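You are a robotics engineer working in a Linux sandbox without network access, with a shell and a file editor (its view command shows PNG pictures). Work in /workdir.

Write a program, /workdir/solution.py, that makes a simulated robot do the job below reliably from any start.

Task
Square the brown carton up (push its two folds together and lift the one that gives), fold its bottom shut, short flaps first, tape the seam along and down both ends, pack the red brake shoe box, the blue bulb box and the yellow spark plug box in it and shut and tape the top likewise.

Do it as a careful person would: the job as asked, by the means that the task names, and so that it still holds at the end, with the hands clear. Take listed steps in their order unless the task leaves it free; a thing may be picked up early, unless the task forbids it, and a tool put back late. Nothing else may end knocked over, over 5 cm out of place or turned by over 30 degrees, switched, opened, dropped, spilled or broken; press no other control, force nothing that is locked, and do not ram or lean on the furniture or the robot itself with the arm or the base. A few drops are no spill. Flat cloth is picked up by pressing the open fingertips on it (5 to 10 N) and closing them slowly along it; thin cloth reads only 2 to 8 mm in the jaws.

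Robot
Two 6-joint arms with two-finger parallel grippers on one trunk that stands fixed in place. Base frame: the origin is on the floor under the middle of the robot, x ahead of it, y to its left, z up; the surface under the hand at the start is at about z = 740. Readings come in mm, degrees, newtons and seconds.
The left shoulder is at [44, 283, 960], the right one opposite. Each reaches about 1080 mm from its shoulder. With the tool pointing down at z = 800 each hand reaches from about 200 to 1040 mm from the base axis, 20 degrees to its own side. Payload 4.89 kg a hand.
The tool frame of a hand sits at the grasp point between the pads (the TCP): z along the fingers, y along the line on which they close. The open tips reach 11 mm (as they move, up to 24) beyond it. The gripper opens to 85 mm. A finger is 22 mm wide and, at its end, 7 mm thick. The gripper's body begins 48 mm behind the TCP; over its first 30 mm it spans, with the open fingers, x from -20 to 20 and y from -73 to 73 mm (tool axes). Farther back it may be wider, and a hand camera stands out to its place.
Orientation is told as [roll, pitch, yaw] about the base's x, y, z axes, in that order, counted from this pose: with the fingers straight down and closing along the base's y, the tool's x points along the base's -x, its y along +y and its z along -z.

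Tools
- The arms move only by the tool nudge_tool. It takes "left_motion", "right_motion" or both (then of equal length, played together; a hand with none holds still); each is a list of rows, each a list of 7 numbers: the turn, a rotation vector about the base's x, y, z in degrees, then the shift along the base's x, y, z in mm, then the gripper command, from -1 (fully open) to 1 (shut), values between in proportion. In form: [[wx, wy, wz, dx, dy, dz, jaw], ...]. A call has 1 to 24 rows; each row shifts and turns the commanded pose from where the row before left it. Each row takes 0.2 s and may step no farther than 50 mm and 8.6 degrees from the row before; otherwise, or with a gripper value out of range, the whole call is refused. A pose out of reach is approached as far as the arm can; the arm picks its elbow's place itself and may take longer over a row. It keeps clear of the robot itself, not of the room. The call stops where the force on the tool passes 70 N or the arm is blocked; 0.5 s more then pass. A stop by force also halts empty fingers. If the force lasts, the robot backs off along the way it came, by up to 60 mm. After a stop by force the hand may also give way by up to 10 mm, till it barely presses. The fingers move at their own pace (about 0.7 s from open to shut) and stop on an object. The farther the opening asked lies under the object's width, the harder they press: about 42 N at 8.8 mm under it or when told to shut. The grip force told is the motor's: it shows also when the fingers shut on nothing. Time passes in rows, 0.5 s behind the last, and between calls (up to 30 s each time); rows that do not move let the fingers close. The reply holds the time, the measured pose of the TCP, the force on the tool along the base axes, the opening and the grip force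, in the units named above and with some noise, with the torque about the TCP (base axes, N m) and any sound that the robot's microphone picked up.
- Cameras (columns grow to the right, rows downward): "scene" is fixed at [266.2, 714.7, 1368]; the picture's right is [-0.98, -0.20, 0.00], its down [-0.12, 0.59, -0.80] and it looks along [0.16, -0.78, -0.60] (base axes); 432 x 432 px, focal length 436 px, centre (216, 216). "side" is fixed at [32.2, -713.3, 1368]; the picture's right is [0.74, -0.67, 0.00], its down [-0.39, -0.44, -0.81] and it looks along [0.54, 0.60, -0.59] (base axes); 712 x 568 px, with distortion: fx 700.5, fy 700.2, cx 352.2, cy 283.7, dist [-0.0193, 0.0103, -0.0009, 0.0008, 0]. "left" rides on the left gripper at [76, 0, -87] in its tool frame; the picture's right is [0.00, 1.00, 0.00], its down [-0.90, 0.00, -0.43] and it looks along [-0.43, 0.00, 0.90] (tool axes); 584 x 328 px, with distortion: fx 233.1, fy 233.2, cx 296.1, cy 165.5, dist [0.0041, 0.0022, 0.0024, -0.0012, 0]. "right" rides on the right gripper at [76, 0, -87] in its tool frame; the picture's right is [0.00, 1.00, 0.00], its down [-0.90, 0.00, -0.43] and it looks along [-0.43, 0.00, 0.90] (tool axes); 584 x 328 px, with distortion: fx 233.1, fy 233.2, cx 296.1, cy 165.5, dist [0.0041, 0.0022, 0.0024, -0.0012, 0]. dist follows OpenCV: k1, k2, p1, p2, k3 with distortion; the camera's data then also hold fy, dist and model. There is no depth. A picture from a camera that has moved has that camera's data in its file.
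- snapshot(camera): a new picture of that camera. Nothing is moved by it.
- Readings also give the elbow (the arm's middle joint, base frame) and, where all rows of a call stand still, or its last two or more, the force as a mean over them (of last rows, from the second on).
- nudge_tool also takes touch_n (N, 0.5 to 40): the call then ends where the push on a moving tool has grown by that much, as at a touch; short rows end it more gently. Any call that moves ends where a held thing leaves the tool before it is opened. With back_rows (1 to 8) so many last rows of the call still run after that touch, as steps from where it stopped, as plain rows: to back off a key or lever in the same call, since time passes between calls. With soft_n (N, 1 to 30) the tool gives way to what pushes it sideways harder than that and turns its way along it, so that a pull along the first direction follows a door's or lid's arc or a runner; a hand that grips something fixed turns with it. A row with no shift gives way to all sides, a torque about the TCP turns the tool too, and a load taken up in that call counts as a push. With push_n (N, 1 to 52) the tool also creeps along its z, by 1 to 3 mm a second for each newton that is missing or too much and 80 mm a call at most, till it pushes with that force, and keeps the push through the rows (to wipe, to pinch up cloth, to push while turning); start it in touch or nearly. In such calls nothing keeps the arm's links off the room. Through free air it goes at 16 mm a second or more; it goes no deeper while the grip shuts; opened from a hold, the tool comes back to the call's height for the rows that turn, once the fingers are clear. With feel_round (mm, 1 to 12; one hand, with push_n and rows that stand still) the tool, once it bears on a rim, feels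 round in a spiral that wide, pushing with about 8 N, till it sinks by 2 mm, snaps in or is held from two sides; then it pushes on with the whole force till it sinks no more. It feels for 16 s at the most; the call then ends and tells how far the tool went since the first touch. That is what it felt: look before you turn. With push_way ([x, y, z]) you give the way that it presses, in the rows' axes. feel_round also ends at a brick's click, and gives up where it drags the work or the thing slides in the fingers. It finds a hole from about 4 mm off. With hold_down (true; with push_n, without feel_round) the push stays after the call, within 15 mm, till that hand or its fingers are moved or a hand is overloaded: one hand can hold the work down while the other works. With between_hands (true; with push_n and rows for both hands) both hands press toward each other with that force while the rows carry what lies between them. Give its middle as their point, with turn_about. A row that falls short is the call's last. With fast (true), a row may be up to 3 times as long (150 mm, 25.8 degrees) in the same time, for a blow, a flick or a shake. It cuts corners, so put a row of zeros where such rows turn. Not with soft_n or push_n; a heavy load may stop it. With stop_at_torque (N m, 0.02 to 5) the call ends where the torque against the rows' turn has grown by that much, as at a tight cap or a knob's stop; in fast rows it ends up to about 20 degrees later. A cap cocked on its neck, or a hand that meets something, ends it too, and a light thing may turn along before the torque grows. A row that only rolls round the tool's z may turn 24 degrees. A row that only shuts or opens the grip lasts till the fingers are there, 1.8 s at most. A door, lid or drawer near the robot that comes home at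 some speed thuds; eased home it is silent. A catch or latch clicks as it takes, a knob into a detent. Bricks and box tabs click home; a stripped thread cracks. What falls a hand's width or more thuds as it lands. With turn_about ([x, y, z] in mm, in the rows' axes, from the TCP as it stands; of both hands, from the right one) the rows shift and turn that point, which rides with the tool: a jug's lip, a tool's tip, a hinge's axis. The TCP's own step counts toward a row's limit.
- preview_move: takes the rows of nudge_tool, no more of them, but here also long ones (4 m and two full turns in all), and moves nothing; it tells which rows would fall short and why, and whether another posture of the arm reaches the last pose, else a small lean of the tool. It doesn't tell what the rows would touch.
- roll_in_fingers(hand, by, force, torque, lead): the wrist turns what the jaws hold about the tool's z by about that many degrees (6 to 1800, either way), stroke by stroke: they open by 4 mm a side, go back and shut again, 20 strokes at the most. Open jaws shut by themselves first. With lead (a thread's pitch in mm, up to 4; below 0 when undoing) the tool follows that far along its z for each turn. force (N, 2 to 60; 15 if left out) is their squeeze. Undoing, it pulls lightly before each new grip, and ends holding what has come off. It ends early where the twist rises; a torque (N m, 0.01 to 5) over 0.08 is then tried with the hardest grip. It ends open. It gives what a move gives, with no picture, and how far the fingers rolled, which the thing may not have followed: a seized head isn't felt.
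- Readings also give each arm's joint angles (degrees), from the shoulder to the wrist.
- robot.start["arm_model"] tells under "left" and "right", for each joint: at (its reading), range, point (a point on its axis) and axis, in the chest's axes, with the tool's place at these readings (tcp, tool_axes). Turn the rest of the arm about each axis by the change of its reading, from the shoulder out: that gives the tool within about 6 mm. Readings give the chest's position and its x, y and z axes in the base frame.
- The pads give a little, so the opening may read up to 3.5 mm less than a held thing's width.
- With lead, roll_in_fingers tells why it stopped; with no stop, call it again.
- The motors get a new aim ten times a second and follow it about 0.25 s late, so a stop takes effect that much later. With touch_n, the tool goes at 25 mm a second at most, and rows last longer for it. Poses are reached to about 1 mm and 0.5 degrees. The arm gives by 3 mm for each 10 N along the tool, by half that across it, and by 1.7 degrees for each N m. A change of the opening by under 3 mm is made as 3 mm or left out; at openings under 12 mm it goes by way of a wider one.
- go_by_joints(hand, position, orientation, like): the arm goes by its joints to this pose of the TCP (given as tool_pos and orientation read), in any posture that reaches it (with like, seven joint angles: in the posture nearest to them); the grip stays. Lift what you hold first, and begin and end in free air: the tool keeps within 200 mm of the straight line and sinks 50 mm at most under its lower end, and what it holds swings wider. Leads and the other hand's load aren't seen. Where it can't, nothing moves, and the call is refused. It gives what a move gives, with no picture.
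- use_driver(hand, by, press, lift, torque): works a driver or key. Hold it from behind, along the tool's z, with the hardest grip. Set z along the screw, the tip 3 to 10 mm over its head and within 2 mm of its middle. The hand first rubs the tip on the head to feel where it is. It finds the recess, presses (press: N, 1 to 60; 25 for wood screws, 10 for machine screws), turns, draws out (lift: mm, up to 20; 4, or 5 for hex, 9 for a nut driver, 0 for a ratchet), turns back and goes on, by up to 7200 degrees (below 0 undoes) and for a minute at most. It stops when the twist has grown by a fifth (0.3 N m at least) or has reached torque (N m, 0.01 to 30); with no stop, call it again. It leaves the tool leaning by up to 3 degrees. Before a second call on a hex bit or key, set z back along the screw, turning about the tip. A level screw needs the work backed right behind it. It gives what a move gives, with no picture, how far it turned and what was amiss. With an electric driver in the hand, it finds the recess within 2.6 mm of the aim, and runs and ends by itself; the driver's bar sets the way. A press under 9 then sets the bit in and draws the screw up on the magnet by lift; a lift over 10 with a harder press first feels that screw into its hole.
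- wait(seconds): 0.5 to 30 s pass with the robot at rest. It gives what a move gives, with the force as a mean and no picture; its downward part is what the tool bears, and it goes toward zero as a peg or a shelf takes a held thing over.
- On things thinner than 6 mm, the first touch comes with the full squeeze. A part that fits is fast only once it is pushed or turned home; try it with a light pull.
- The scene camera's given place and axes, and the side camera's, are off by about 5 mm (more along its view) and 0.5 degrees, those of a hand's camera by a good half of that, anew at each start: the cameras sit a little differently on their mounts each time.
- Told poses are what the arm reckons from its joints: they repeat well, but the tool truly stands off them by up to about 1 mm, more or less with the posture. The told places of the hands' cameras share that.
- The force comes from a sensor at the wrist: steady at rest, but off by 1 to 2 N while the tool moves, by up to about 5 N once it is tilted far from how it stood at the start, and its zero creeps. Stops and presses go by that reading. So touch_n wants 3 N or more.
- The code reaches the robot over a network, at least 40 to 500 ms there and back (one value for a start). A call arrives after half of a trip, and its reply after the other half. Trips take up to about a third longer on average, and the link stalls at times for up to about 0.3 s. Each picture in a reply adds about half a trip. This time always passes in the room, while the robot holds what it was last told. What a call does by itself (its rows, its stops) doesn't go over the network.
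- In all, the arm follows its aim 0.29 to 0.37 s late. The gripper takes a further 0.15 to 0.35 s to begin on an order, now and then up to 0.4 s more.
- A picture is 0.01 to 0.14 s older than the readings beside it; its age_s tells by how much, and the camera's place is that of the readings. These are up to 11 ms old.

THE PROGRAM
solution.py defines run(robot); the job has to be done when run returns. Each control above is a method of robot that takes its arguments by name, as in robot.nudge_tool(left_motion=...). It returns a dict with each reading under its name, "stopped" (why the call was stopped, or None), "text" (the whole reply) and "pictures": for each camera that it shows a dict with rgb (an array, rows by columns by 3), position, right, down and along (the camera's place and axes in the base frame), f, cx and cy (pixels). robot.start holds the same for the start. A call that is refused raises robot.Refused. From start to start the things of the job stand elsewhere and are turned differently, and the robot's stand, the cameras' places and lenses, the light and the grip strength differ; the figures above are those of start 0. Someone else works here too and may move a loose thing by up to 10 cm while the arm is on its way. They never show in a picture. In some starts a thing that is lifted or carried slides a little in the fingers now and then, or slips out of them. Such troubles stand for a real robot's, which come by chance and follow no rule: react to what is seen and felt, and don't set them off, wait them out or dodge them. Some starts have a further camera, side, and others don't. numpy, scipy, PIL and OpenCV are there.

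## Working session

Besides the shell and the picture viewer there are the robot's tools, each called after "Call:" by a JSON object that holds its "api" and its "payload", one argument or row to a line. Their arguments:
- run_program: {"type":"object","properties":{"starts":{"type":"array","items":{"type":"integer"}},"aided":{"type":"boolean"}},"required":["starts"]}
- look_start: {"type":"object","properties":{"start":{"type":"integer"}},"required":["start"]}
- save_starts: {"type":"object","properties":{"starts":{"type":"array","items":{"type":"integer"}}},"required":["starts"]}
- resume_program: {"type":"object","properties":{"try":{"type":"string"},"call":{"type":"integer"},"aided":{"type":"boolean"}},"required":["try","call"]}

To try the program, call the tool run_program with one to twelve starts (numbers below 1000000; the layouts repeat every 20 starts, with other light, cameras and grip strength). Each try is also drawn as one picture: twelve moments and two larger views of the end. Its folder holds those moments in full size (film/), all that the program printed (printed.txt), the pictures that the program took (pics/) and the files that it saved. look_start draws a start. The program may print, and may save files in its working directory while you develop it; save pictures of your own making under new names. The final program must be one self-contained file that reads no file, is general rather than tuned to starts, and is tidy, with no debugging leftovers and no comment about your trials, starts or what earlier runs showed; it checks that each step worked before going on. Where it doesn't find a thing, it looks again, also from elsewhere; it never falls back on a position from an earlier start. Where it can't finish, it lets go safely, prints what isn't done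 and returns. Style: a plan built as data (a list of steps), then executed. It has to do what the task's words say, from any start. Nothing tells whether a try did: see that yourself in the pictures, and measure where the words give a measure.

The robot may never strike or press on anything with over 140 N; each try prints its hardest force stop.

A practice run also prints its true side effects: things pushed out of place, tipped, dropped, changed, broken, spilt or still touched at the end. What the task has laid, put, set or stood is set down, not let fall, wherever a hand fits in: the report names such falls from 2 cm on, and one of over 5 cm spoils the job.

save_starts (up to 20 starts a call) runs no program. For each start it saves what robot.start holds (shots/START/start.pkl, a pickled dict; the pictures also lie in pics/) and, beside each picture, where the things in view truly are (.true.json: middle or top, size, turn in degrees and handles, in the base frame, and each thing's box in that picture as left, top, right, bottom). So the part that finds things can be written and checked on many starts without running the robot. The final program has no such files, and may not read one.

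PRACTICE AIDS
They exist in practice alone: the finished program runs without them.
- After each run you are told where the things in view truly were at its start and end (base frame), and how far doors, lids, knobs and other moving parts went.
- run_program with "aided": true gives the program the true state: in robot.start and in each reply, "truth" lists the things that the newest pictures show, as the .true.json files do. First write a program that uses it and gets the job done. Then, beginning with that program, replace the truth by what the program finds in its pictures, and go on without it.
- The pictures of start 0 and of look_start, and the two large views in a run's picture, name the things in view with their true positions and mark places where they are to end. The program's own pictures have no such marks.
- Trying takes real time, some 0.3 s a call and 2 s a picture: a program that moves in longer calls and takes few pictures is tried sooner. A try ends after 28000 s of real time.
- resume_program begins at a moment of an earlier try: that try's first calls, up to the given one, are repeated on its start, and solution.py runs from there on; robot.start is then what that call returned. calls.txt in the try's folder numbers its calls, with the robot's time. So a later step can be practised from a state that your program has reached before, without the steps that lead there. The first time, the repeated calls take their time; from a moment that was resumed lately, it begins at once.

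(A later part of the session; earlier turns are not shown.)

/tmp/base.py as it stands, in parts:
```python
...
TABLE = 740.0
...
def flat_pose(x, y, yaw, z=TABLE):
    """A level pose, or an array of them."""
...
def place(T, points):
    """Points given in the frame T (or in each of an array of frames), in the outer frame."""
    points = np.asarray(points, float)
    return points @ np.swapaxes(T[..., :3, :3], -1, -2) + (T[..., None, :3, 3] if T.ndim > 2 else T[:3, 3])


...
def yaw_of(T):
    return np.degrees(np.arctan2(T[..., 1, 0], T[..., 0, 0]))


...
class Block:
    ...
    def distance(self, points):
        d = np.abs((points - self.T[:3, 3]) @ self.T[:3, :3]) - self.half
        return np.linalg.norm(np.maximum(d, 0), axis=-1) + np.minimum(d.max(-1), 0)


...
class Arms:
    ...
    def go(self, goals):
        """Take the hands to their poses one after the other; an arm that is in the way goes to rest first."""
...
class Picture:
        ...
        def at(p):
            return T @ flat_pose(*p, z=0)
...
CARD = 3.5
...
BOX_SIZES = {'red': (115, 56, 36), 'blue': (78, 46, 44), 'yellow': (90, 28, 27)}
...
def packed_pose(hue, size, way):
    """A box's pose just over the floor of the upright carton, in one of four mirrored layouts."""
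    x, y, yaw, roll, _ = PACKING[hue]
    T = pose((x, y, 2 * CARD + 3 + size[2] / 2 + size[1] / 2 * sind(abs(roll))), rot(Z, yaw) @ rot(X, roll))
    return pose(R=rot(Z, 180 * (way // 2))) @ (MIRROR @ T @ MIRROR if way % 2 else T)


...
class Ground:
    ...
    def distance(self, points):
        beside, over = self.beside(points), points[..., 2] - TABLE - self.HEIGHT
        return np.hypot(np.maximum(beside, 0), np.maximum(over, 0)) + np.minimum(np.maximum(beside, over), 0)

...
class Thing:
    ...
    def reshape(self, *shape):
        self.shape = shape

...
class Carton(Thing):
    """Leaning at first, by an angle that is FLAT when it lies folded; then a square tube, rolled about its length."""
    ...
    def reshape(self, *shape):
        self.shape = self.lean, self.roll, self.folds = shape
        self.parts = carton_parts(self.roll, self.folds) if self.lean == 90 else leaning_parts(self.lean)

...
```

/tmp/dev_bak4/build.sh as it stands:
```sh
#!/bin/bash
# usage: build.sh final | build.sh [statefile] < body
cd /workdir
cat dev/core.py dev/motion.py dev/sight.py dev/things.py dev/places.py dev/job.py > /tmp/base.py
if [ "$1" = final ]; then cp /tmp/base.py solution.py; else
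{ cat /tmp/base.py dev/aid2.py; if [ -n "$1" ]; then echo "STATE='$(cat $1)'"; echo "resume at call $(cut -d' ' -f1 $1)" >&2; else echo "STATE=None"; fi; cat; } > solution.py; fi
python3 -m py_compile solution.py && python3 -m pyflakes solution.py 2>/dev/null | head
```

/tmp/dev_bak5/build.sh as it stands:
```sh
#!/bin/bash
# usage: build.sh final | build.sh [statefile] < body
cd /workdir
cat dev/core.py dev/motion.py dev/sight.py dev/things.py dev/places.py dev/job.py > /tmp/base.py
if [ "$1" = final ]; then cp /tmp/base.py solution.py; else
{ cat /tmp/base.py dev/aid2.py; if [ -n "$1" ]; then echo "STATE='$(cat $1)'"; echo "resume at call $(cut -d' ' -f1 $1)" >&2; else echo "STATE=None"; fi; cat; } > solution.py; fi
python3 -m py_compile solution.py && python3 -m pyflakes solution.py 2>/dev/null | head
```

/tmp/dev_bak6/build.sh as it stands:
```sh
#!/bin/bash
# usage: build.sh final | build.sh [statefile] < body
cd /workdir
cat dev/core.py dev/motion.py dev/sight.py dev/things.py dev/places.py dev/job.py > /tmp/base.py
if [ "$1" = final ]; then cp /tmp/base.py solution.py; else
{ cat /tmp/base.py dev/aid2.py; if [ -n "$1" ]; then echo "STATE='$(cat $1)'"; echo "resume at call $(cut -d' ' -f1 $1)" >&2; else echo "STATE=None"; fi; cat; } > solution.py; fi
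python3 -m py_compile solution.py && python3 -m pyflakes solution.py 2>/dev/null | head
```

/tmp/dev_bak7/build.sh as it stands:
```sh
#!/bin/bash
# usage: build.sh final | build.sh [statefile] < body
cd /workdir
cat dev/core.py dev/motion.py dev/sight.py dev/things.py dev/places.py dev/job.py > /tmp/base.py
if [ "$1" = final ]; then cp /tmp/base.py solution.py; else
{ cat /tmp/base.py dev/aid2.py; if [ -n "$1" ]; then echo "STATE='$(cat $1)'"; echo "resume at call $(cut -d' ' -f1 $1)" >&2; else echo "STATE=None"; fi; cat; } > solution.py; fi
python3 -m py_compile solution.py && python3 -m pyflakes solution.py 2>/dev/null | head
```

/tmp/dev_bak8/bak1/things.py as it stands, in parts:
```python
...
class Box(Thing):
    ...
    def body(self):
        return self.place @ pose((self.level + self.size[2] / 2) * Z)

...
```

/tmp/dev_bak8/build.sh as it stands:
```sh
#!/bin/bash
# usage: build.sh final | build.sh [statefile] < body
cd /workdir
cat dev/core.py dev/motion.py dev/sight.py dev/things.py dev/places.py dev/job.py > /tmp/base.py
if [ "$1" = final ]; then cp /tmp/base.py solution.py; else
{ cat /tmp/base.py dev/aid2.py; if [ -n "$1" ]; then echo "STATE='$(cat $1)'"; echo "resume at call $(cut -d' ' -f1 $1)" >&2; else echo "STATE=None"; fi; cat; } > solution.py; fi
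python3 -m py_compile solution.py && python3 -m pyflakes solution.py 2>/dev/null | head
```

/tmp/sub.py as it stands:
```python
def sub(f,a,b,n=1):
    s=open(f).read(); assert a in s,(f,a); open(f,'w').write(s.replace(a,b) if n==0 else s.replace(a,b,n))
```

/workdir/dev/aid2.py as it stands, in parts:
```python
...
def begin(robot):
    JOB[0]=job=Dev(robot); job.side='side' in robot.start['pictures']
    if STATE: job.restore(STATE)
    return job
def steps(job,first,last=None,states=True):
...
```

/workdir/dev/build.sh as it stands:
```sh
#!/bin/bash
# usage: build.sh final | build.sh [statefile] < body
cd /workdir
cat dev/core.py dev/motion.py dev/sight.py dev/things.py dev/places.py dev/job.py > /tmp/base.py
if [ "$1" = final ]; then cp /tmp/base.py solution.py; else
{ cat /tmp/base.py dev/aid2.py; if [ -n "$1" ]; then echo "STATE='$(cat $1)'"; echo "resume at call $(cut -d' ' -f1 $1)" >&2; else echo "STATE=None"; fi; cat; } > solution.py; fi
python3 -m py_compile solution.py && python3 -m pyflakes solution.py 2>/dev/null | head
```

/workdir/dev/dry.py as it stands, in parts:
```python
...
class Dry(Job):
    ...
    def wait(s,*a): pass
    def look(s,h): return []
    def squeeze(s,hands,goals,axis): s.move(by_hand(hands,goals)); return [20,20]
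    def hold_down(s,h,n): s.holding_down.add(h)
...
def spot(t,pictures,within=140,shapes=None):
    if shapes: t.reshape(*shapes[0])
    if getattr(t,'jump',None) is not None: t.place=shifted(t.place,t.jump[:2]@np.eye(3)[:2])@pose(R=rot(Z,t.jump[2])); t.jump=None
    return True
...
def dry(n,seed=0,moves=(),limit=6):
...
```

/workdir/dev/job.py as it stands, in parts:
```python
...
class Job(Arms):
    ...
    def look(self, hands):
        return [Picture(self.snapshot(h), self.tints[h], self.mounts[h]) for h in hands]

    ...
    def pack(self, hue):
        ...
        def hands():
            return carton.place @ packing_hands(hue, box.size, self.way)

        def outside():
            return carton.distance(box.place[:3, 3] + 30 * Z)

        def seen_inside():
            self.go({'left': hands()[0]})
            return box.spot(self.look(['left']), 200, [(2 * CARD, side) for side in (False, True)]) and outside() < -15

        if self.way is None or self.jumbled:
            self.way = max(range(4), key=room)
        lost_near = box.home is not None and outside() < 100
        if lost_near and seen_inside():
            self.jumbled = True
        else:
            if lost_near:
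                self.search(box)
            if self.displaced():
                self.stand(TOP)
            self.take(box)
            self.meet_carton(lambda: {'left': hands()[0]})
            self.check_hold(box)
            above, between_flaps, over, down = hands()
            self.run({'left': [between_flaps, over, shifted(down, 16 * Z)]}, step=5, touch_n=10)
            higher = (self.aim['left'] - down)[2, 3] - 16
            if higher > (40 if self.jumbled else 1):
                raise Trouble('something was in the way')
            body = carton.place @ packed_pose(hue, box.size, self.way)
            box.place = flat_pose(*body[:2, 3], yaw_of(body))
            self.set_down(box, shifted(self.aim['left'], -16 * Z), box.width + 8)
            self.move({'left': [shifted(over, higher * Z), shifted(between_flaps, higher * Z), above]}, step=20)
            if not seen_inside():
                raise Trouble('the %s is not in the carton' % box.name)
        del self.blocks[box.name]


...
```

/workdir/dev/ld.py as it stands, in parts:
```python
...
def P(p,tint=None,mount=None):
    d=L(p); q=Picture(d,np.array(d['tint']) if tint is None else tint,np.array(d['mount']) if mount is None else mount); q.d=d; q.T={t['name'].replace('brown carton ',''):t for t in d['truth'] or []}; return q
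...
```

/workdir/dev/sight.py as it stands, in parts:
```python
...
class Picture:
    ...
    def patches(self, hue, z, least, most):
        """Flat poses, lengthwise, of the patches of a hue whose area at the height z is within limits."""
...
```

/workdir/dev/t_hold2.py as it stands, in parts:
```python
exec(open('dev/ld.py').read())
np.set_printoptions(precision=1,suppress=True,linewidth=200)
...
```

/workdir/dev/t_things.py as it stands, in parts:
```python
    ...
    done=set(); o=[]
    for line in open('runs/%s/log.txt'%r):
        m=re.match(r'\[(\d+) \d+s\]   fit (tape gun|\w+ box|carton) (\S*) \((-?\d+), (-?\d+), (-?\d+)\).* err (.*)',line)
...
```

View /tmp/m.png

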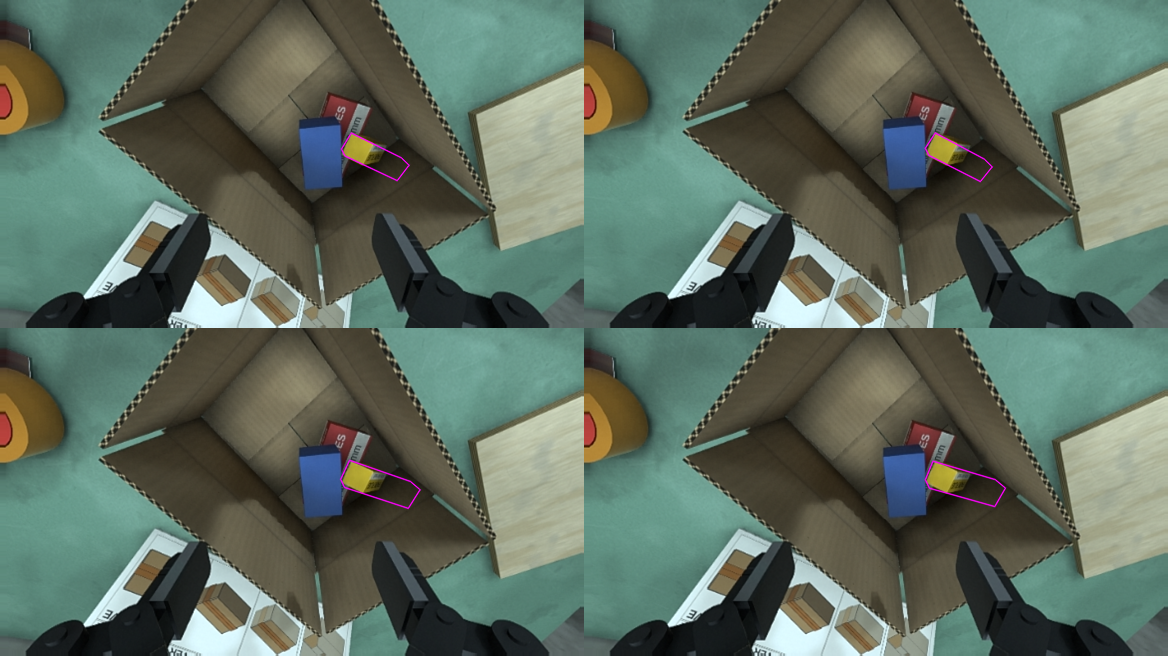

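```bash
cd /workdir; export OMP_NUM_THREADS=1; grep -n "def patches" -A22 dev/sight.py; cat > /tmp/a.py <<'E'
exec(open('dev/ld.py').read())
import re
for d in sorted(glob.glob('runs/06[3-7]_*')):
    seen=set(); o=[]
    for m in re.finditer(r'\[(\d+) \d+s\]   fit (\w+) box \(7.0,False',open(d+'/log.txt').read()):
        f=d+'/c%03dl'%int(m[1])
        try: p=P(f)
        except Exception: continue
        c=Carton(); c.place=np.array(p.d['carton'][0]); c.reshape(p.d['carton'][1],p.d['carton'][2],np.array(p.d['carton'][3]))
        o.append(m[2][0]+':'+''.join(h[0].upper() for h in BOX_SIZES if any(c.distance(T[:3,3]+30*Z)<-15 for T in p.patches(h,TABLE+40,250,1.1e4))))
    if o: print(d[5:],*o,end=' | ')
E
python3 /tmp/a.py
```

```text
127:    def patches(self, hue, z, least, most):
128-        """Flat poses, lengthwise, of the patches of a hue whose area at the height z is within limits."""
129-        mask = cv2.morphologyEx(np.uint8(self.hues[hue] > 0.5), cv2.MORPH_OPEN, np.ones((3, 3), np.uint8))
130-        found = []
131-        for outline in cv2.findContours(mask, cv2.RETR_EXTERNAL, cv2.CHAIN_APPROX_SIMPLE)[0]:
132-            points = self.on_level(outline[:, 0], z)[:, :2].astype(np.float32)
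133-            if least < cv2.contourArea(points) < most:
134-                (x, y), (w, h), angle = cv2.minAreaRect(points)
135-                found.append(flat_pose(x, y, angle + 90 * (h > w)))
136-        return found
137-
138-
139-def moved(T, parts):
140-    return [(paint, place(T, points)) for paint, points in parts]
141-
142-
143-def agreement(pictures, parts):
144-    """The score of the parts in all pictures, and the mean weight of the pixels under them."""
145-    score, total, count = sum(p.match(parts) for p in pictures)
146-    return score, total / max(count, 150)
147-
148-
149-def climb(score, steps, rounds=(1, 0.25)):
063_start55 r:R b:RB y:RBY | 063_start56 r:R b:RB y:RBY | 063_start58 r:R b:RB y:RBY | 063_start61 r:R b:RB y:RBY | 063_start66 r:R b:RB y:RBY | 063_start72 r:R b:RB y:RBY | 063_start82 r:R b:RB y:RBY | 067_start79 r:R b:RB y:RBY | 067_start83 r:R b:RB y:RBY | 067_start84 r:R b:RB y:RBY | 067_start87 r:R b:RB y:RBY | 067_start88 r:R b:RB y:RBY | 067_start91 r:R b:RB y:RBY | 067_start94 r:R b:RB y:RBY | 067_start97 r:R b:RB y:RBY | 
```

```bash
cd /workdir; export OMP_NUM_THREADS=1; python3 - <<'E'
exec(open('/tmp/sub.py').read())
J='dev/job.py'
sub(J,'''        def outside():
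            return carton.distance(box.place[:3, 3] + 30 * Z)

        def seen_inside():
            self.go({'left': hands()[0]})
            return box.spot(self.look(['left']), 200, [(2 * CARD, side) for side in (False, True)]) and outside() < -15
''','''        def outside(at):
            return carton.distance(at[:3, 3] + 30 * Z)

        def seen_inside():
            self.go({'left': hands()[0]})
            picture, = self.look(['left'])
            patches = [T for T in picture.patches(hue, TABLE + 40, *box.area) if outside(T) < -15]
            if patches:
                box.place = patches[0]
                box.spot([picture], 60, [(2 * CARD, side) for side in (False, True)])
            return bool(patches)
''')
sub(J,"outside() < 100","outside(box.place) < 100")
sub(J,'''            body = carton.place @ packed_pose(hue, box.size, self.way)
            box.place = flat_pose(*body[:2, 3], yaw_of(body))
''','''            box.place = flat_pose(*down[:2, 3], yaw_of(down))
''')
E
dev/build.sh final; (python3 dev/dry.py 3 11 14 16 > /tmp/d1.txt 2>&1 &  python3 dev/dry.py 4 17 10 19 > /tmp/d2.txt 2>&1; wait); cat /tmp/d1.txt /tmp/d2.txt
```

```text
Traceback (most recent call last):
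  File "/workdir/dev/dry.py", line 82, in <module>
    for n in map(int,sys.argv[1:]): dry(n)
                                    ~~~^^^
  File "/workdir/dev/dry.py", line 75, in dry
    try: (j.survey if k==0 else lambda:step(j,*a))()
         ~~~~~~~~~~~~~~~~~~~~~~~~~~~~~~~~~~~~~~~~~^^
  File "/workdir/dev/dry.py", line 75, in <lambda>
    try: (j.survey if k==0 else lambda:step(j,*a))()
                                       ~~~~^^^^^^
  File "<string>", line 1947, in pack
  File "<string>", line 1919, in seen_inside
ValueError: not enough values to unpack (expected 1, got 0)
Traceback (most recent call last):
  File "/workdir/dev/dry.py", line 82, in <module>
    for n in map(int,sys.argv[1:]): dry(n)
                                    ~~~^^^
  File "/workdir/dev/dry.py", line 75, in dry
    try: (j.survey if k==0 else lambda:step(j,*a))()
         ~~~~~~~~~~~~~~~~~~~~~~~~~~~~~~~~~~~~~~~~~^^
  File "/workdir/dev/dry.py", line 75, in <lambda>
    try: (j.survey if k==0 else lambda:step(j,*a))()
                                       ~~~~^^^^^^
  File "<string>", line 1947, in pack
  File "<string>", line 1919, in seen_inside
ValueError: not enough values to unpack (expected 1, got 0)
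```

```bash
cd /workdir; export OMP_NUM_THREADS=1; python3 - <<'E'
exec(open('/tmp/sub.py').read())
sub('dev/dry.py',"    def look(s,h): return []\n","    def look(s,h): return [s]\n    def patches(s,hue,*a): return [s.boxes[hue].place]\n")
E
(python3 dev/dry.py 3 11 14 16 > /tmp/d1.txt 2>&1 &  python3 dev/dry.py 4 17 10 19 > /tmp/d2.txt 2>&1; wait); cat /tmp/d1.txt /tmp/d2.txt; wc /tmp/base.py
```

```text
3 (549, -311, -83) (429, -245, -126) c6 r1854 44s 6:{r.ground:4} [(2,-90,10,34),(2,0,-30,42),(6,0,-25,44),(6,-90,45,47),(6,-90,30,21),(6,0,-15,23)]
11 (494, -258, -90) (428, -236, -126) c5 r1810 31s 1:{l.ground:-6,r.joints3:4} [(2,-90,15,39),(2,0,-35,47),(6,90,-50,16),(6,90,-75,14),(6,0,-15,23)]
14 (540, -240, -93) (464, -227, -126) c4 r1804 32s 1:{r.ground:2,r.tapegun:1} 2:{l.ground:6} [(2,-90,55,21),(6,0,-5,48),(6,-90,45,58),(6,-90,50,24)]
16 (405, -97, -57) (433, -190, -125) c4 r1844 47s  [(2,-90,40,24),(6,90,-50,48),(6,90,-55,33),(6,0,-20,31)]
4 (487, -276, -90) (419, -252, -125) c4 r1770 35s 1:{l.ground:-8} [(2,-90,45,15),(6,0,-25,42),(6,-90,40,32),(6,-90,45,19)]
17 (498, -216, -83) (394, -192, -118) c4 r1782 26s  [(2,-90,45,42),(6,0,-30,48),(6,-90,45,59),(6,-90,50,34)]
10 (498, -287, -90) (403, -244, -122) c4 r1784 33s 1:{l.ground:-3} [(2,-90,40,37),(6,0,-30,48),(6,-90,40,55),(6,-90,45,26)]
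19 (528, -240, -87) (464, -232, -126) c4 r1800 40s 1:{l.ground:-3} [(2,-90,55,21),(6,0,-5,49),(6,-90,45,51),(6,-90,50,21)]
 1975 12159 97305 /tmp/base.py
```

```bash
cd /workdir; dev/build.sh <<'E'
def run(robot): steps(begin(robot),0)
E
```

```text
(no output)
```

Call:
{"api": "run_program", "payload": {
  "starts": [103,104,111,114,116,109,100,113],
  "aided": true
}}

```text
start 103: the program ran to its end; ended at 886 s after 443 calls; force stops 0; side effects: none; picture: runs/068_start103/film.png
truly, at the start (base frame, mm): red brake shoe box middle [378.0, 136.0, 776.0], turned 96.0 degrees; brown carton inside top [336.0, -115.0, 828.0], turned -90.0 degrees; blue bulb box middle [468.0, 139.0, 780.0], turned 92.0 degrees; yellow spark plug box middle [553.0, 142.0, 771.0], turned 89.0 degrees; spares board middle [468.0, 139.0, 749.0], turned 92.0 degrees; carton leaflet middle [836.0, -200.0, 873.0], turned -90.0 degrees; water tub middle [766.0, 300.0, 767.0], turned -90.0 degrees; brown carton back top flap middle [475.0, -285.0, 752.0], turned to 0.0 degrees (shut 90.0, open 0.0); brown carton right top flap middle [471.0, -320.0, 745.0], turned to -0.0 degrees (shut 90.0, open 0.0); brown carton left top flap middle [471.0, -80.0, 749.0], turned to 0.0 degrees (shut 90.0, open 0.0); red tape gun middle [411.0, -540.0, 769.0], turned 0.0 degrees; brown carton right wall middle [381.0, -320.0, 745.0], turned to 2.0 degrees (shut 90.0, open 0.0); brown carton back wall middle [381.0, -285.0, 752.0], turned to 178.0 degrees (shut 90.0, open 0.0); brown carton front top flap middle [475.0, -115.0, 742.0], turned to 0.0 degrees (shut 90.0, open 0.0); brown carton left wall middle [381.0, -80.0, 749.0], turned to 2.0 degrees (shut 90.0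, open 0.0); yellow duster middle [609.0, -743.0, 762.0], its own corners [[669.0, -720.0, 745.0], [715.0, -784.0, 757.0], [559.0, -684.0, 783.0], [605.0, -653.0, 741.0]], 20% lying open
truly, at the end (base frame, mm): brown carton middle [485.0, -313.0, 792.0], turned -126.0 degrees; brown carton right top flap middle [367.0, -327.0, 839.0], turned to 90.0 degrees (shut 90.0, open 0.0); red tape gun middle [405.0, -539.0, 769.0], turned 0.0 degrees; brown carton front top flap middle [450.0, -288.0, 843.0], turned to 90.3 degrees (shut 90.0, open 0.0); brown carton right wall middle [343.0, -363.0, 792.0], turned to 88.7 degrees (shut 90.0, open 0.0); brown carton back top flap middle [377.0, -240.0, 843.0], turned to 90.3 degrees (shut 90.0, open 0.0); brown carton left top flap middle [461.0, -200.0, 839.0], turned to 90.0 degrees (shut 90.0, open 0.0); spares board middle [468.0, 139.0, 749.0], turned 92.0 degrees
truly, parts that move: brown carton back top flap turns from 90 (shut) to 0 (open) degrees: 0 at the start, -0.3 to 90.3 on the way, 90.3 at the end; brown carton right top flap turns from 90 (shut) to 0 (open) degrees: -0 at the start, -0 to 118.8 on the way, 90 at the end; brown carton left top flap turns from 90 (shut) to 0 (open) degrees: 0 at the start, 0 to 119.2 on the way, 90 at the end; brown carton right wall turns from 90 (shut) to 0 (open) degrees: 2 at the start, 2 to 135 on the way, 88.7 at the end; brown carton back wall turns from 90 (shut) to 0 (open) degrees: 178 at the start, 45 to 178 on the way, 91.3 at the end; brown carton front top flap turns from 90 (shut) to 0 (open) degrees: 0 at the start, -0.6 to 90.3 on the way, 90.3 at the end; brown carton left wall turns from 90 (shut) to 0 (open) degrees: 2 at the start, 2 to 135 on the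 way, 88.7 at the end; brown carton back bottom flap turns from 90 (shut) to 0 (open) degrees: 0 at the start, 0 to 90.3 on the way, 90 at the end
[443 885s] all done

start 104: the program ran to its end; ended at 797 s after 439 calls; force stops 0; side effects: none; picture: runs/068_start104/film.png
truly, at the start (base frame, mm): red brake shoe box middle [474.0, 174.0, 776.0], turned -45.0 degrees; brown carton inside top [293.0, -199.0, 828.0], turned -77.0 degrees; blue bulb box middle [407.0, 115.0, 780.0], turned -49.0 degrees; yellow spark plug box middle [343.0, 58.0, 771.0], turned -52.0 degrees; spares board middle [407.0, 115.0, 749.0], turned -49.0 degrees; carton leaflet middle [772.0, -300.0, 873.0], turned -108.0 degrees; water tub middle [766.0, 200.0, 767.0], turned -90.0 degrees; brown carton left top flap middle [416.0, -134.0, 749.0], turned to 0.0 degrees (shut 90.0, open 0.0); brown carton right top flap middle [472.0, -367.0, 745.0], turned to -0.0 degrees (shut 90.0, open 0.0); brown carton back top flap middle [467.0, -332.0, 752.0], turned to 0.0 degrees (shut 90.0, open 0.0); red tape gun middle [430.0, -648.0, 769.0], turned -7.0 degrees; brown carton front top flap middle [428.0, -167.0, 742.0], turned to 0.0 degrees (shut 90.0, open 0.0); brown carton right wall middle [384.0, -388.0, 745.0], turned to 2.0 degrees (shut 90.0, open 0.0); brown carton back wall middle [376.0, -354.0, 752.0], turned to 178.0 degrees (shut 90.0, open 0.0); brown carton left wall middle [328.0, -155.0, 749.0], turned to 2.0 degrees (shut 90.0, open 0.0)
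truly, at the end (base frame, mm): brown carton middle [487.0, -312.0, 792.0], turned -125.0 degrees; brown carton right top flap middle [368.0, -328.0, 839.0], turned to 90.0 degrees (shut 90.0, open 0.0); brown carton front top flap middle [451.0, -288.0, 843.0], turned to 90.3 degrees (shut 90.0, open 0.0); brown carton right wall middle [344.0, -363.0, 792.0], turned to 88.7 degrees (shut 90.0, open 0.0); red tape gun middle [431.0, -649.0, 769.0], turned -8.0 degrees; brown carton back top flap middle [378.0, -240.0, 843.0], turned to 90.3 degrees (shut 90.0, open 0.0)
truly, parts that move: brown carton left top flap turns from 90 (shut) to 0 (open) degrees: 0 at the start, 0 to 119 on the way, 90 at the end; brown carton right top flap turns from 90 (shut) to 0 (open) degrees: -0 at the start, -0 to 119.2 on the way, 90 at the end; brown carton back top flap turns from 90 (shut) to 0 (open) degrees: 0 at the start, -0.2 to 90.3 on the way, 90.3 at the end; brown carton front top flap turns from 90 (shut) to 0 (open) degrees: 0 at the start, -0.4 to 90.3 on the way, 90.3 at the end; brown carton right wall turns from 90 (shut) to 0 (open) degrees: 2 at the start, 2 to 135 on the way, 88.7 at the end; brown carton back wall turns from 90 (shut) to 0 (open) degrees: 178 at the start, 45 to 178 on the way, 91.3 at the end; brown carton left wall turns from 90 (shut) to 0 (open) degrees: 2 at the start, 2 to 135 on the way, 88.7 at the end; brown carton right bottom flap turns from 90 (shut) to 0 (open) degrees: -0 at the start, -0 to 151.3 on the way, 89.8 at the end
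[439 796s] all done

start 111: the program ran to its end; ended at 936 s after 457 calls; force stops 0; side effects: none; picture: runs/068_start111/film.png
truly, at the start (base frame, mm): brown carton middle [381.0, -140.0, 742.0], turned -92.0 degrees; red brake shoe box middle [464.0, 116.0, 776.0], turned -87.0 degrees; brown carton inside top [337.0, -139.0, 828.0], turned -92.0 degrees; blue bulb box middle [374.0, 117.0, 780.0], turned -91.0 degrees; yellow spark plug box middle [289.0, 117.0, 771.0], turned -94.0 degrees; carton leaflet middle [767.0, -201.0, 873.0], turned -99.0 degrees; spares board middle [374.0, 117.0, 749.0], turned -91.0 degrees; brown carton back top flap middle [470.0, -313.0, 752.0], turned to 0.0 degrees (shut 90.0, open 0.0); brown carton right top flap middle [465.0, -348.0, 745.0], turned to -0.0 degrees (shut 90.0, open 0.0); water tub middle [766.0, 300.0, 767.0], turned -90.0 degrees; brown carton left top flap middle [472.0, -108.0, 749.0], turned to 0.0 degrees (shut 90.0, open 0.0); brown carton front top flap middle [475.0, -143.0, 742.0], turned to 0.0 degrees (shut 90.0, open 0.0); brown carton left wall middle [382.0, -105.0, 749.0], turned to 2.0 degrees (shut 90.0, open 0.0); red tape gun middle [389.0, -544.0, 769.0], turned -1.0 degrees; brown carton back wall middle [376.0, -310.0, 752.0], turned to 178.0 degrees (shut 90.0, open 0.0); brown carton right wall middle [375.0, -345.0, 745.0], turned to 2.0 degrees (shut 90.0, open 0.0)
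truly, at the end (base frame, mm): brown carton middle [491.0, -278.0, 792.0], turned -125.0 degrees; red tape gun middle [387.0, -544.0, 769.0], turned -1.0 degrees; brown carton right top flap middle [372.0, -293.0, 839.0], turned to 90.0 degrees (shut 90.0, open 0.0); brown carton right wall middle [348.0, -329.0, 792.0], turned to 88.7 degrees (shut 90.0, open 0.0); brown carton front top flap middle [455.0, -253.0, 843.0], turned to 90.3 degrees (shut 90.0, open 0.0); brown carton back top flap middle [382.0, -205.0, 843.0], turned to 90.3 degrees (shut 90.0, open 0.0)
truly, parts that move: brown carton back top flap turns from 90 (shut) to 0 (open) degrees: 0 at the start, -0.1 to 90.3 on the way, 90.3 at the end; brown carton right top flap turns from 90 (shut) to 0 (open) degrees: -0 at the start, -0 to 119.2 on the way, 90 at the end; brown carton left top flap turns from 90 (shut) to 0 (open) degrees: 0 at the start, 0 to 119.3 on the way, 90 at the end; brown carton front top flap turns from 90 (shut) to 0 (open) degrees: 0 at the start, -0.9 to 90.3 on the way, 90.3 at the end; brown carton left wall turns from 90 (shut) to 0 (open) degrees: 2 at the start, 2 to 135 on the way, 88.7 at the end; brown carton back wall turns from 90 (shut) to 0 (open) degrees: 178 at the start, 45 to 178 on the way, 91.3 at the end; brown carton right wall turns from 90 (shut) to 0 (open) degrees: 2 at the start, 2 to 135 on the way, 88.7 at the end; brown carton right bottom flap turns from 90 (shut) to 0 (open) degrees: -0 at the start, -0 to 149.6 on the way, 89.8 at the end
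[244 506s] TROUBLE stand (1,) a move was stopped: a pose was out of reach
[457 935s] all done

start 114: the program ran to its end; ended at 315 s after 157 calls; force stops 0; side effects: none; picture: runs/068_start114/film.png
truly, at the start (base frame, mm): brown carton middle [433.0, -199.0, 742.0], turned -92.0 degrees; red brake shoe box middle [424.0, 138.0, 776.0], turned 115.0 degrees; brown carton inside top [388.0, -197.0, 828.0], turned -92.0 degrees; blue bulb box middle [508.0, 170.0, 780.0], turned 111.0 degrees; yellow spark plug box middle [587.0, 201.0, 771.0], turned 108.0 degrees; spares board middle [508.0, 170.0, 749.0], turned 111.0 degrees; brown carton back top flap middle [520.0, -372.0, 752.0], turned to 0.0 degrees (shut 90.0, open 0.0); brown carton right top flap middle [515.0, -407.0, 745.0], turned to -0.0 degrees (shut 90.0, open 0.0); brown carton front top flap middle [526.0, -202.0, 742.0], turned to 0.0 degrees (shut 90.0, open 0.0); brown carton back wall middle [426.0, -368.0, 752.0], turned to 178.0 degrees (shut 90.0, open 0.0); brown carton left top flap middle [524.0, -167.0, 749.0], turned to 0.0 degrees (shut 90.0, open 0.0); brown carton right wall middle [425.0, -404.0, 745.0], turned to 2.0 degrees (shut 90.0, open 0.0); brown carton left wall middle [434.0, -163.0, 749.0], turned to 2.0 degrees (shut 90.0, open 0.0); carton leaflet middle [857.0, -274.0, 873.0], turned -84.0 degrees; brown carton back bottom flap middle [333.0, -365.0, 752.0], turned to 0.0 degrees (shut 90.0, open 0.0); brown carton right bottom flap middle [335.0, -400.0, 745.0], turned to -0.0 degrees (shut 90.0, open 0.0)
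truly, at the end (base frame, mm): brown carton middle [386.0, -170.0, 876.0], turned -123.0 degrees; red brake shoe box middle [424.0, 138.0, 776.0], turned 115.0 degrees; brown carton inside top [458.0, -217.0, 921.0], turned -123.0 degrees; blue bulb box middle [508.0, 170.0, 780.0], turned 111.0 degrees; yellow spark plug box middle [587.0, 201.0, 771.0], turned 108.0 degrees; red tape gun middle [724.0, 133.0, 798.0], turned -134.0 degrees; brown carton left wall middle [523.0, -118.0, 876.0], turned to 88.2 degrees (shut 90.0, open 0.0); water tub middle [816.0, 250.0, 767.0], turned -90.0 degrees; brown carton left bottom flap middle [499.0, -153.0, 924.0], turned to 88.8 degrees (shut 90.0, open 0.0); brown carton left top flap middle [523.0, -118.0, 787.0], turned to 0.6 degrees (shut 90.0, open 0.0); spares board middle [508.0, 170.0, 749.0], turned 111.0 degrees; brown carton back bottom flap middle [499.0, -250.0, 953.0], turned to 53.4 degrees (shut 90.0, open 0.0); carton leaflet middle [857.0, -274.0, 873.0], turned -84.0 degrees; brown carton front bottom flap middle [415.0, -189.0, 953.0], turned to 53.4 degrees (shut 90.0, open 0.0); brown carton back wall middle [528.0, -269.0, 876.0], turned to 91.8 degrees (shut 90.0, open 0.0)
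truly, parts that move: brown carton back top flap turns from 90 (shut) to 0 (open) degrees: 0 at the start, 0 to 0.9 on the way, 0.9 at the end; brown carton right top flap turns from 90 (shut) to 0 (open) degrees: -0 at the start, -0 to -0 on the way, -0 at the end; brown carton front top flap turns from 90 (shut) to 0 (open) degrees: 0 at the start, 0 to 0.9 on the way, 0.8 at the end; brown carton back wall turns from 90 (shut) to 0 (open) degrees: 178 at the start, 45 to 178 on the way, 91.8 at the end; brown carton left top flap turns from 90 (shut) to 0 (open) degrees: 0 at the start, 0 to 0.6 on the way, 0.6 at the end; brown carton right wall turns from 90 (shut) to 0 (open) degrees: 2 at the start, 2 to 135 on the way, 88.2 at the end; brown carton left wall turns from 90 (shut) to 0 (open) degrees: 2 at the start, 2 to 135 on the way, 88.2 at the end; brown carton back bottom flap turns from 90 (shut) to 0 (open) degrees: 0 at the start, 0 to 90.3 on the way, 53.4 at the end
[117 255s] TROUBLE tape (0,) a move was stopped: stopped in row 7 (right hand): the held thing left the tool; the commanded pose is now the measured one
[129 276s] FETCH 2 (786, 200, -133) true [[789.0, 202.0, 801.0]] -134.0 90
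[129 276s] TROUBLE tape (0,) a pose is out of reach of the right hand
[135 284s] FETCH 2 (787, 200, -133) true [[789.0, 202.0, 801.0]] -134.0 90
[135 284s] TROUBLE tape (0,) a pose is out of reach of the right hand
[141 292s] FETCH 2 (787, 199, -134) true [[789.0, 202.0, 801.0]] -134.0 90
[141 292s] TROUBLE tape (0,) a pose is out of reach of the right hand
[157 315s] GAVE UP at 5

start 116: the program ran to its end; ended at 821 s after 449 calls; force stops 0; side effects: none; picture: runs/068_start116/film.png
truly, at the start (base frame, mm): brown carton middle [421.0, -77.0, 742.0], turned 4.0 degrees; red brake shoe box middle [537.0, 354.0, 776.0], turned -9.0 degrees; brown carton inside top [424.0, -121.0, 828.0], turned 4.0 degrees; blue bulb box middle [518.0, 266.0, 780.0], turned -12.0 degrees; yellow spark plug box middle [500.0, 183.0, 771.0], turned -16.0 degrees; brown carton back bottom flap middle [597.0, -159.0, 752.0], turned to 0.0 degrees (shut 90.0, open 0.0); brown carton right bottom flap middle [632.0, -153.0, 745.0], turned to -0.0 degrees (shut 90.0, open 0.0); carton leaflet middle [844.0, -237.0, 873.0], turned -101.0 degrees; spares board middle [518.0, 266.0, 749.0], turned -12.0 degrees; brown carton back wall middle [591.0, -65.0, 752.0], turned to 178.0 degrees (shut 90.0, open 0.0); brown carton front bottom flap middle [427.0, -170.0, 742.0], turned to 0.0 degrees (shut 90.0, open 0.0); brown carton left bottom flap middle [392.0, -169.0, 749.0], turned to 0.0 degrees (shut 90.0, open 0.0); brown carton back top flap middle [584.0, 28.0, 752.0], turned to 0.0 degrees (shut 90.0, open 0.0); brown carton left wall middle [386.0, -79.0, 749.0], turned to 2.0 degrees (shut 90.0, open 0.0); brown carton right top flap middle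 [620.0, 27.0, 745.0], turned to -0.0 degrees (shut 90.0, open 0.0); brown carton front top flap middle [415.0, 17.0, 742.0], turned to 0.0 degrees (shut 90.0, open 0.0)
truly, at the end (base frame, mm): brown carton middle [508.0, -218.0, 792.0], turned -124.0 degrees; red tape gun middle [425.0, -500.0, 769.0], turned -4.0 degrees; brown carton right top flap middle [390.0, -235.0, 839.0], turned to 90.0 degrees (shut 90.0, open 0.0); spares board middle [518.0, 266.0, 749.0], turned -12.0 degrees; brown carton right wall middle [367.0, -271.0, 792.0], turned to 88.6 degrees (shut 90.0, open 0.0)
truly, parts that move: brown carton back bottom flap turns from 90 (shut) to 0 (open) degrees: 0 at the start, 0 to 90.3 on the way, 90 at the end; brown carton right bottom flap turns from 90 (shut) to 0 (open) degrees: -0 at the start, -0 to 150.5 on the way, 89.8 at the end; brown carton back wall turns from 90 (shut) to 0 (open) degrees: 178 at the start, 45 to 178 on the way, 91.4 at the end; brown carton front bottom flap turns from 90 (shut) to 0 (open) degrees: 0 at the start, 0 to 90.3 on the way, 90 at the end; brown carton left bottom flap turns from 90 (shut) to 0 (open) degrees: 0 at the start, 0 to 149.3 on the way, 89.8 at the end; brown carton back top flap turns from 90 (shut) to 0 (open) degrees: 0 at the start, -0.3 to 90.3 on the way, 90.3 at the end; brown carton left wall turns from 90 (shut) to 0 (open) degrees: 2 at the start, 2 to 135 on the way, 88.6 at the end; brown carton right top flap turns from 90 (shut) to 0 (open) degrees: -0 at the start, -0 to 119.8 on the way, 90 at the end
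[449 821s] all done

start 109: the program ran to its end; ended at 826 s after 430 calls; force stops 0; side effects: none; picture: runs/068_start109/film.png
truly, at the start (base frame, mm): brown carton middle [433.0, -202.0, 742.0], turned -36.0 degrees; red brake shoe box middle [301.0, 102.0, 776.0], turned 84.0 degrees; brown carton inside top [407.0, -238.0, 828.0], turned -36.0 degrees; blue bulb box middle [390.0, 87.0, 780.0], turned 81.0 degrees; yellow spark plug box middle [474.0, 74.0, 771.0], turned 77.0 degrees; brown carton right bottom flap middle [547.0, -395.0, 745.0], turned to -0.0 degrees (shut 90.0, open 0.0); brown carton back bottom flap middle [516.0, -377.0, 752.0], turned to 0.0 degrees (shut 90.0, open 0.0); brown carton back wall middle [571.0, -301.0, 752.0], turned to 178.0 degrees (shut 90.0, open 0.0); red tape gun middle [469.0, -650.0, 769.0], turned -4.0 degrees; spares board middle [390.0, 87.0, 749.0], turned 81.0 degrees; carton leaflet middle [826.0, -333.0, 873.0], turned -102.0 degrees; water tub middle [766.0, 200.0, 767.0], turned -90.0 degrees; brown carton back top flap middle [625.0, -225.0, 752.0], turned to 0.0 degrees (shut 90.0, open 0.0); brown carton left top flap middle [456.0, -109.0, 749.0], turned to 0.0 degrees (shut 90.0, open 0.0); brown carton front bottom flap middle [378.0, -278.0, 742.0], turned to 0.0 degrees (shut 90.0, open 0.0); brown carton front top flap middle [487.0, -126.0, 742.0], turned to 0.0 degrees (shut 90.0, open 0.0)
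truly, at the end (base frame, mm): brown carton middle [491.0, -310.0, 792.0], turned -125.0 degrees; brown carton right top flap middle [373.0, -326.0, 839.0], turned to 90.0 degrees (shut 90.0, open 0.0); brown carton front top flap middle [456.0, -286.0, 843.0], turned to 90.3 degrees (shut 90.0, open 0.0); brown carton right wall middle [349.0, -362.0, 792.0], turned to 88.7 degrees (shut 90.0, open 0.0); red tape gun middle [471.0, -651.0, 769.0], turned -5.0 degrees; brown carton back top flap middle [382.0, -239.0, 843.0], turned to 90.3 degrees (shut 90.0, open 0.0)
truly, parts that move: brown carton right bottom flap turns from 90 (shut) to 0 (open) degrees: -0 at the start, -0 to 149.5 on the way, 89.8 at the end; brown carton back bottom flap turns from 90 (shut) to 0 (open) degrees: 0 at the start, 0 to 90.3 on the way, 90 at the end; brown carton back wall turns from 90 (shut) to 0 (open) degrees: 178 at the start, 45 to 178 on the way, 91.3 at the end; brown carton back top flap turns from 90 (shut) to 0 (open) degrees: 0 at the start, -0.1 to 90.3 on the way, 90.3 at the end; brown carton left top flap turns from 90 (shut) to 0 (open) degrees: 0 at the start, 0 to 119.7 on the way, 90 at the end; brown carton front bottom flap turns from 90 (shut) to 0 (open) degrees: 0 at the start, 0 to 90.3 on the way, 90 at the end; brown carton front top flap turns from 90 (shut) to 0 (open) degrees: 0 at the start, -1.4 to 90.3 on the way, 90.3 at the end; brown carton left bottom flap turns from 90 (shut) to 0 (open) degrees: 0 at the start, 0 to 149.6 on the way, 89.8 at the end
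[430 826s] all done

start 100: the program ran to its end; ended at 525 s after 259 calls; force stops 0; side effects: parcel gun is still touched; picture: runs/068_start100/film.png
truly, at the start (base frame, mm): brown carton middle [386.0, -152.0, 742.0], turned -63.0 degrees; red brake shoe box middle [490.0, 324.0, 776.0], turned 26.0 degrees; brown carton inside top [347.0, -172.0, 828.0], turned -63.0 degrees; blue bulb box middle [524.0, 241.0, 780.0], turned 22.0 degrees; yellow spark plug box middle [556.0, 162.0, 771.0], turned 19.0 degrees; carton leaflet middle [819.0, -310.0, 873.0], turned -111.0 degrees; brown carton back top flap middle [547.0, -260.0, 752.0], turned to 0.0 degrees (shut 90.0, open 0.0); brown carton back wall middle [464.0, -303.0, 752.0], turned to 178.0 degrees (shut 90.0, open 0.0); spares board middle [524.0, 241.0, 749.0], turned 22.0 degrees; brown carton front top flap middle [470.0, -109.0, 742.0], turned to 0.0 degrees (shut 90.0, open 0.0); brown carton back bottom flap middle [380.0, -346.0, 752.0], turned to 0.0 degrees (shut 90.0, open 0.0); red tape gun middle [439.0, -560.0, 769.0], turned -3.0 degrees; brown carton left top flap middle [450.0, -80.0, 749.0], turned to 0.0 degrees (shut 90.0, open 0.0); brown carton left wall middle [370.0, -121.0, 749.0], turned to 2.0 degrees (shut 90.0, open 0.0); water tub middle [816.0, 300.0, 767.0], turned -90.0 degrees; brown carton front bottom flap middle [303.0, -195.0, 742.0], turned to 0.0 degrees (shut 90.0, open 0.0)
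truly, at the end (base frame, mm): brown carton middle [350.0, -156.0, 876.0], turned -120.0 degrees; red brake shoe box middle [490.0, 324.0, 776.0], turned 26.0 degrees; brown carton inside top [425.0, -199.0, 921.0], turned -120.0 degrees; blue bulb box middle [524.0, 241.0, 780.0], turned 22.0 degrees; yellow spark plug box middle [556.0, 162.0, 771.0], turned 19.0 degrees; red tape gun middle [435.0, -561.0, 792.0], turned -3.0 degrees; brown carton left bottom flap middle [462.0, -133.0, 923.0], turned to 90.0 degrees (shut 90.0, open 0.0); brown carton front bottom flap middle [387.0, -178.0, 927.0], turned to 90.3 degrees (shut 90.0, open 0.0); brown carton back bottom flap middle [459.0, -227.0, 927.0], turned to 90.3 degrees (shut 90.0, open 0.0); brown carton left wall middle [485.0, -97.0, 876.0], turned to 87.7 degrees (shut 90.0, open 0.0); brown carton back wall middle [497.0, -249.0, 876.0], turned to 92.3 degrees (shut 90.0, open 0.0); brown carton right bottom flap middle [385.0, -271.0, 923.0], turned to 90.1 degrees (shut 90.0, open 0.0); brown carton left top flap middle [485.0, -97.0, 787.0], turned to -0.0 degrees (shut 90.0, open 0.0); brown carton right wall middle [362.0, -308.0, 876.0], turned to 87.7 degrees (shut 90.0, open 0.0); brown carton front top flap middle [350.0, -156.0, 783.0], turned to 0.1 degrees (shut 90.0, open 0.0); brown carton back top flap middle [496.0, -248.0, 783.0], turned to 1.3 degrees (shut 90.0, open 0.0)
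truly, parts that move: brown carton back top flap turns from 90 (shut) to 0 (open) degrees: 0 at the start, 0 to 2.2 on the way, 1.3 at the end; brown carton back wall turns from 90 (shut) to 0 (open) degrees: 178 at the start, 45 to 178 on the way, 92.3 at the end; brown carton front top flap turns from 90 (shut) to 0 (open) degrees: 0 at the start, -0.8 to 1 on the way, 0.1 at the end; brown carton back bottom flap turns from 90 (shut) to 0 (open) degrees: 0 at the start, 0 to 90.3 on the way, 90.3 at the end; brown carton left top flap turns from 90 (shut) to 0 (open) degrees: 0 at the start, 0 to 0 on the way, -0 at the end; brown carton left wall turns from 90 (shut) to 0 (open) degrees: 2 at the start, 2 to 135 on the way, 87.7 at the end; brown carton front bottom flap turns from 90 (shut) to 0 (open) degrees: 0 at the start, 0 to 90.3 on the way, 90.3 at the end; brown carton left bottom flap turns from 90 (shut) to 0 (open) degrees: 0 at the start, 0 to 148.7 on the way, 90 at the end
[117 261s] TROUBLE tape (0,) a move was stopped: stopped in row 5 (right hand): the held thing left the tool; the commanded pose is now the measured one
[135 294s] FETCH 1 (619, -267, -84) true [[619.0, -265.0, 764.0]] -84.0 178
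[242 481s] TROUBLE tape (0,) a move was stopped: a pose was out of reach
[250 503s] TROUBLE let_go () a move was stopped: a pose was out of reach
[258 525s] TROUBLE let_go () a move was stopped: a pose was out of reach
[259 525s] GAVE UP at 5

start 113: the program ran to its end; ended at 1009 s after 443 calls; force stops 0; side effects: none; picture: runs/068_start113/film.png
truly, at the start (base frame, mm): red brake shoe box middle [434.0, 261.0, 776.0], turned -32.0 degrees; brown carton inside top [306.0, -179.0, 828.0], turned -63.0 degrees; blue bulb box middle [381.0, 188.0, 780.0], turned -36.0 degrees; yellow spark plug box middle [331.0, 119.0, 771.0], turned -39.0 degrees; water tub middle [766.0, 300.0, 767.0], turned -90.0 degrees; carton leaflet middle [774.0, -157.0, 873.0], turned -87.0 degrees; brown carton back top flap middle [506.0, -267.0, 752.0], turned to 0.0 degrees (shut 90.0, open 0.0); brown carton right top flap middle [519.0, -300.0, 745.0], turned to -0.0 degrees (shut 90.0, open 0.0); brown carton back wall middle [423.0, -310.0, 752.0], turned to 178.0 degrees (shut 90.0, open 0.0); brown carton right wall middle [439.0, -342.0, 745.0], turned to 2.0 degrees (shut 90.0, open 0.0); brown carton front top flap middle [429.0, -116.0, 742.0], turned to 0.0 degrees (shut 90.0, open 0.0); spares board middle [381.0, 188.0, 749.0], turned -36.0 degrees; brown carton left top flap middle [409.0, -87.0, 749.0], turned to 0.0 degrees (shut 90.0, open 0.0); brown carton back bottom flap middle [339.0, -353.0, 752.0], turned to 0.0 degrees (shut 90.0, open 0.0); brown carton right bottom flap middle [359.0, -382.0, 745.0], turned to -0.0 degrees (shut 90.0, open 0.0); brown carton left wall middle [329.0, -128.0, 749.0], turned to 2.0 degrees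 (shut 90.0, open 0.0)
truly, at the end (base frame, mm): brown carton middle [475.0, -216.0, 792.0], turned -118.0 degrees; red tape gun middle [456.0, -560.0, 769.0], turned 1.0 degrees; brown carton right top flap middle [360.0, -246.0, 839.0], turned to 90.0 degrees (shut 90.0, open 0.0); spares board middle [381.0, 188.0, 749.0], turned -36.0 degrees; brown carton right wall middle [340.0, -284.0, 792.0], turned to 88.7 degrees (shut 90.0, open 0.0); brown carton front top flap middle [437.0, -195.0, 843.0], turned to 90.3 degrees (shut 90.0, open 0.0)
truly, parts that move: brown carton back top flap turns from 90 (shut) to 0 (open) degrees: 0 at the start, -0.2 to 90.3 on the way, 90.3 at the end; brown carton right top flap turns from 90 (shut) to 0 (open) degrees: -0 at the start, -0 to 119.1 on the way, 90 at the end; brown carton back wall turns from 90 (shut) to 0 (open) degrees: 178 at the start, 45 to 178 on the way, 91.3 at the end; brown carton right wall turns from 90 (shut) to 0 (open) degrees: 2 at the start, 2 to 135 on the way, 88.7 at the end; brown carton front top flap turns from 90 (shut) to 0 (open) degrees: 0 at the start, -0.7 to 90.3 on the way, 90.3 at the end; brown carton left top flap turns from 90 (shut) to 0 (open) degrees: 0 at the start, 0 to 119.8 on the way, 90 at the end; brown carton back bottom flap turns from 90 (shut) to 0 (open) degrees: 0 at the start, 0 to 90.3 on the way, 90 at the end; brown carton right bottom flap turns from 90 (shut) to 0 (open) degrees: -0 at the start, -0 to 148.9 on the way, 89.8 at the end
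[280 646s] TROUBLE pack ('yellow',) a move was stopped: stopped in row 6 (left hand): the held thing left the tool; the commanded pose is now the measured one
[443 1008s] all done
```

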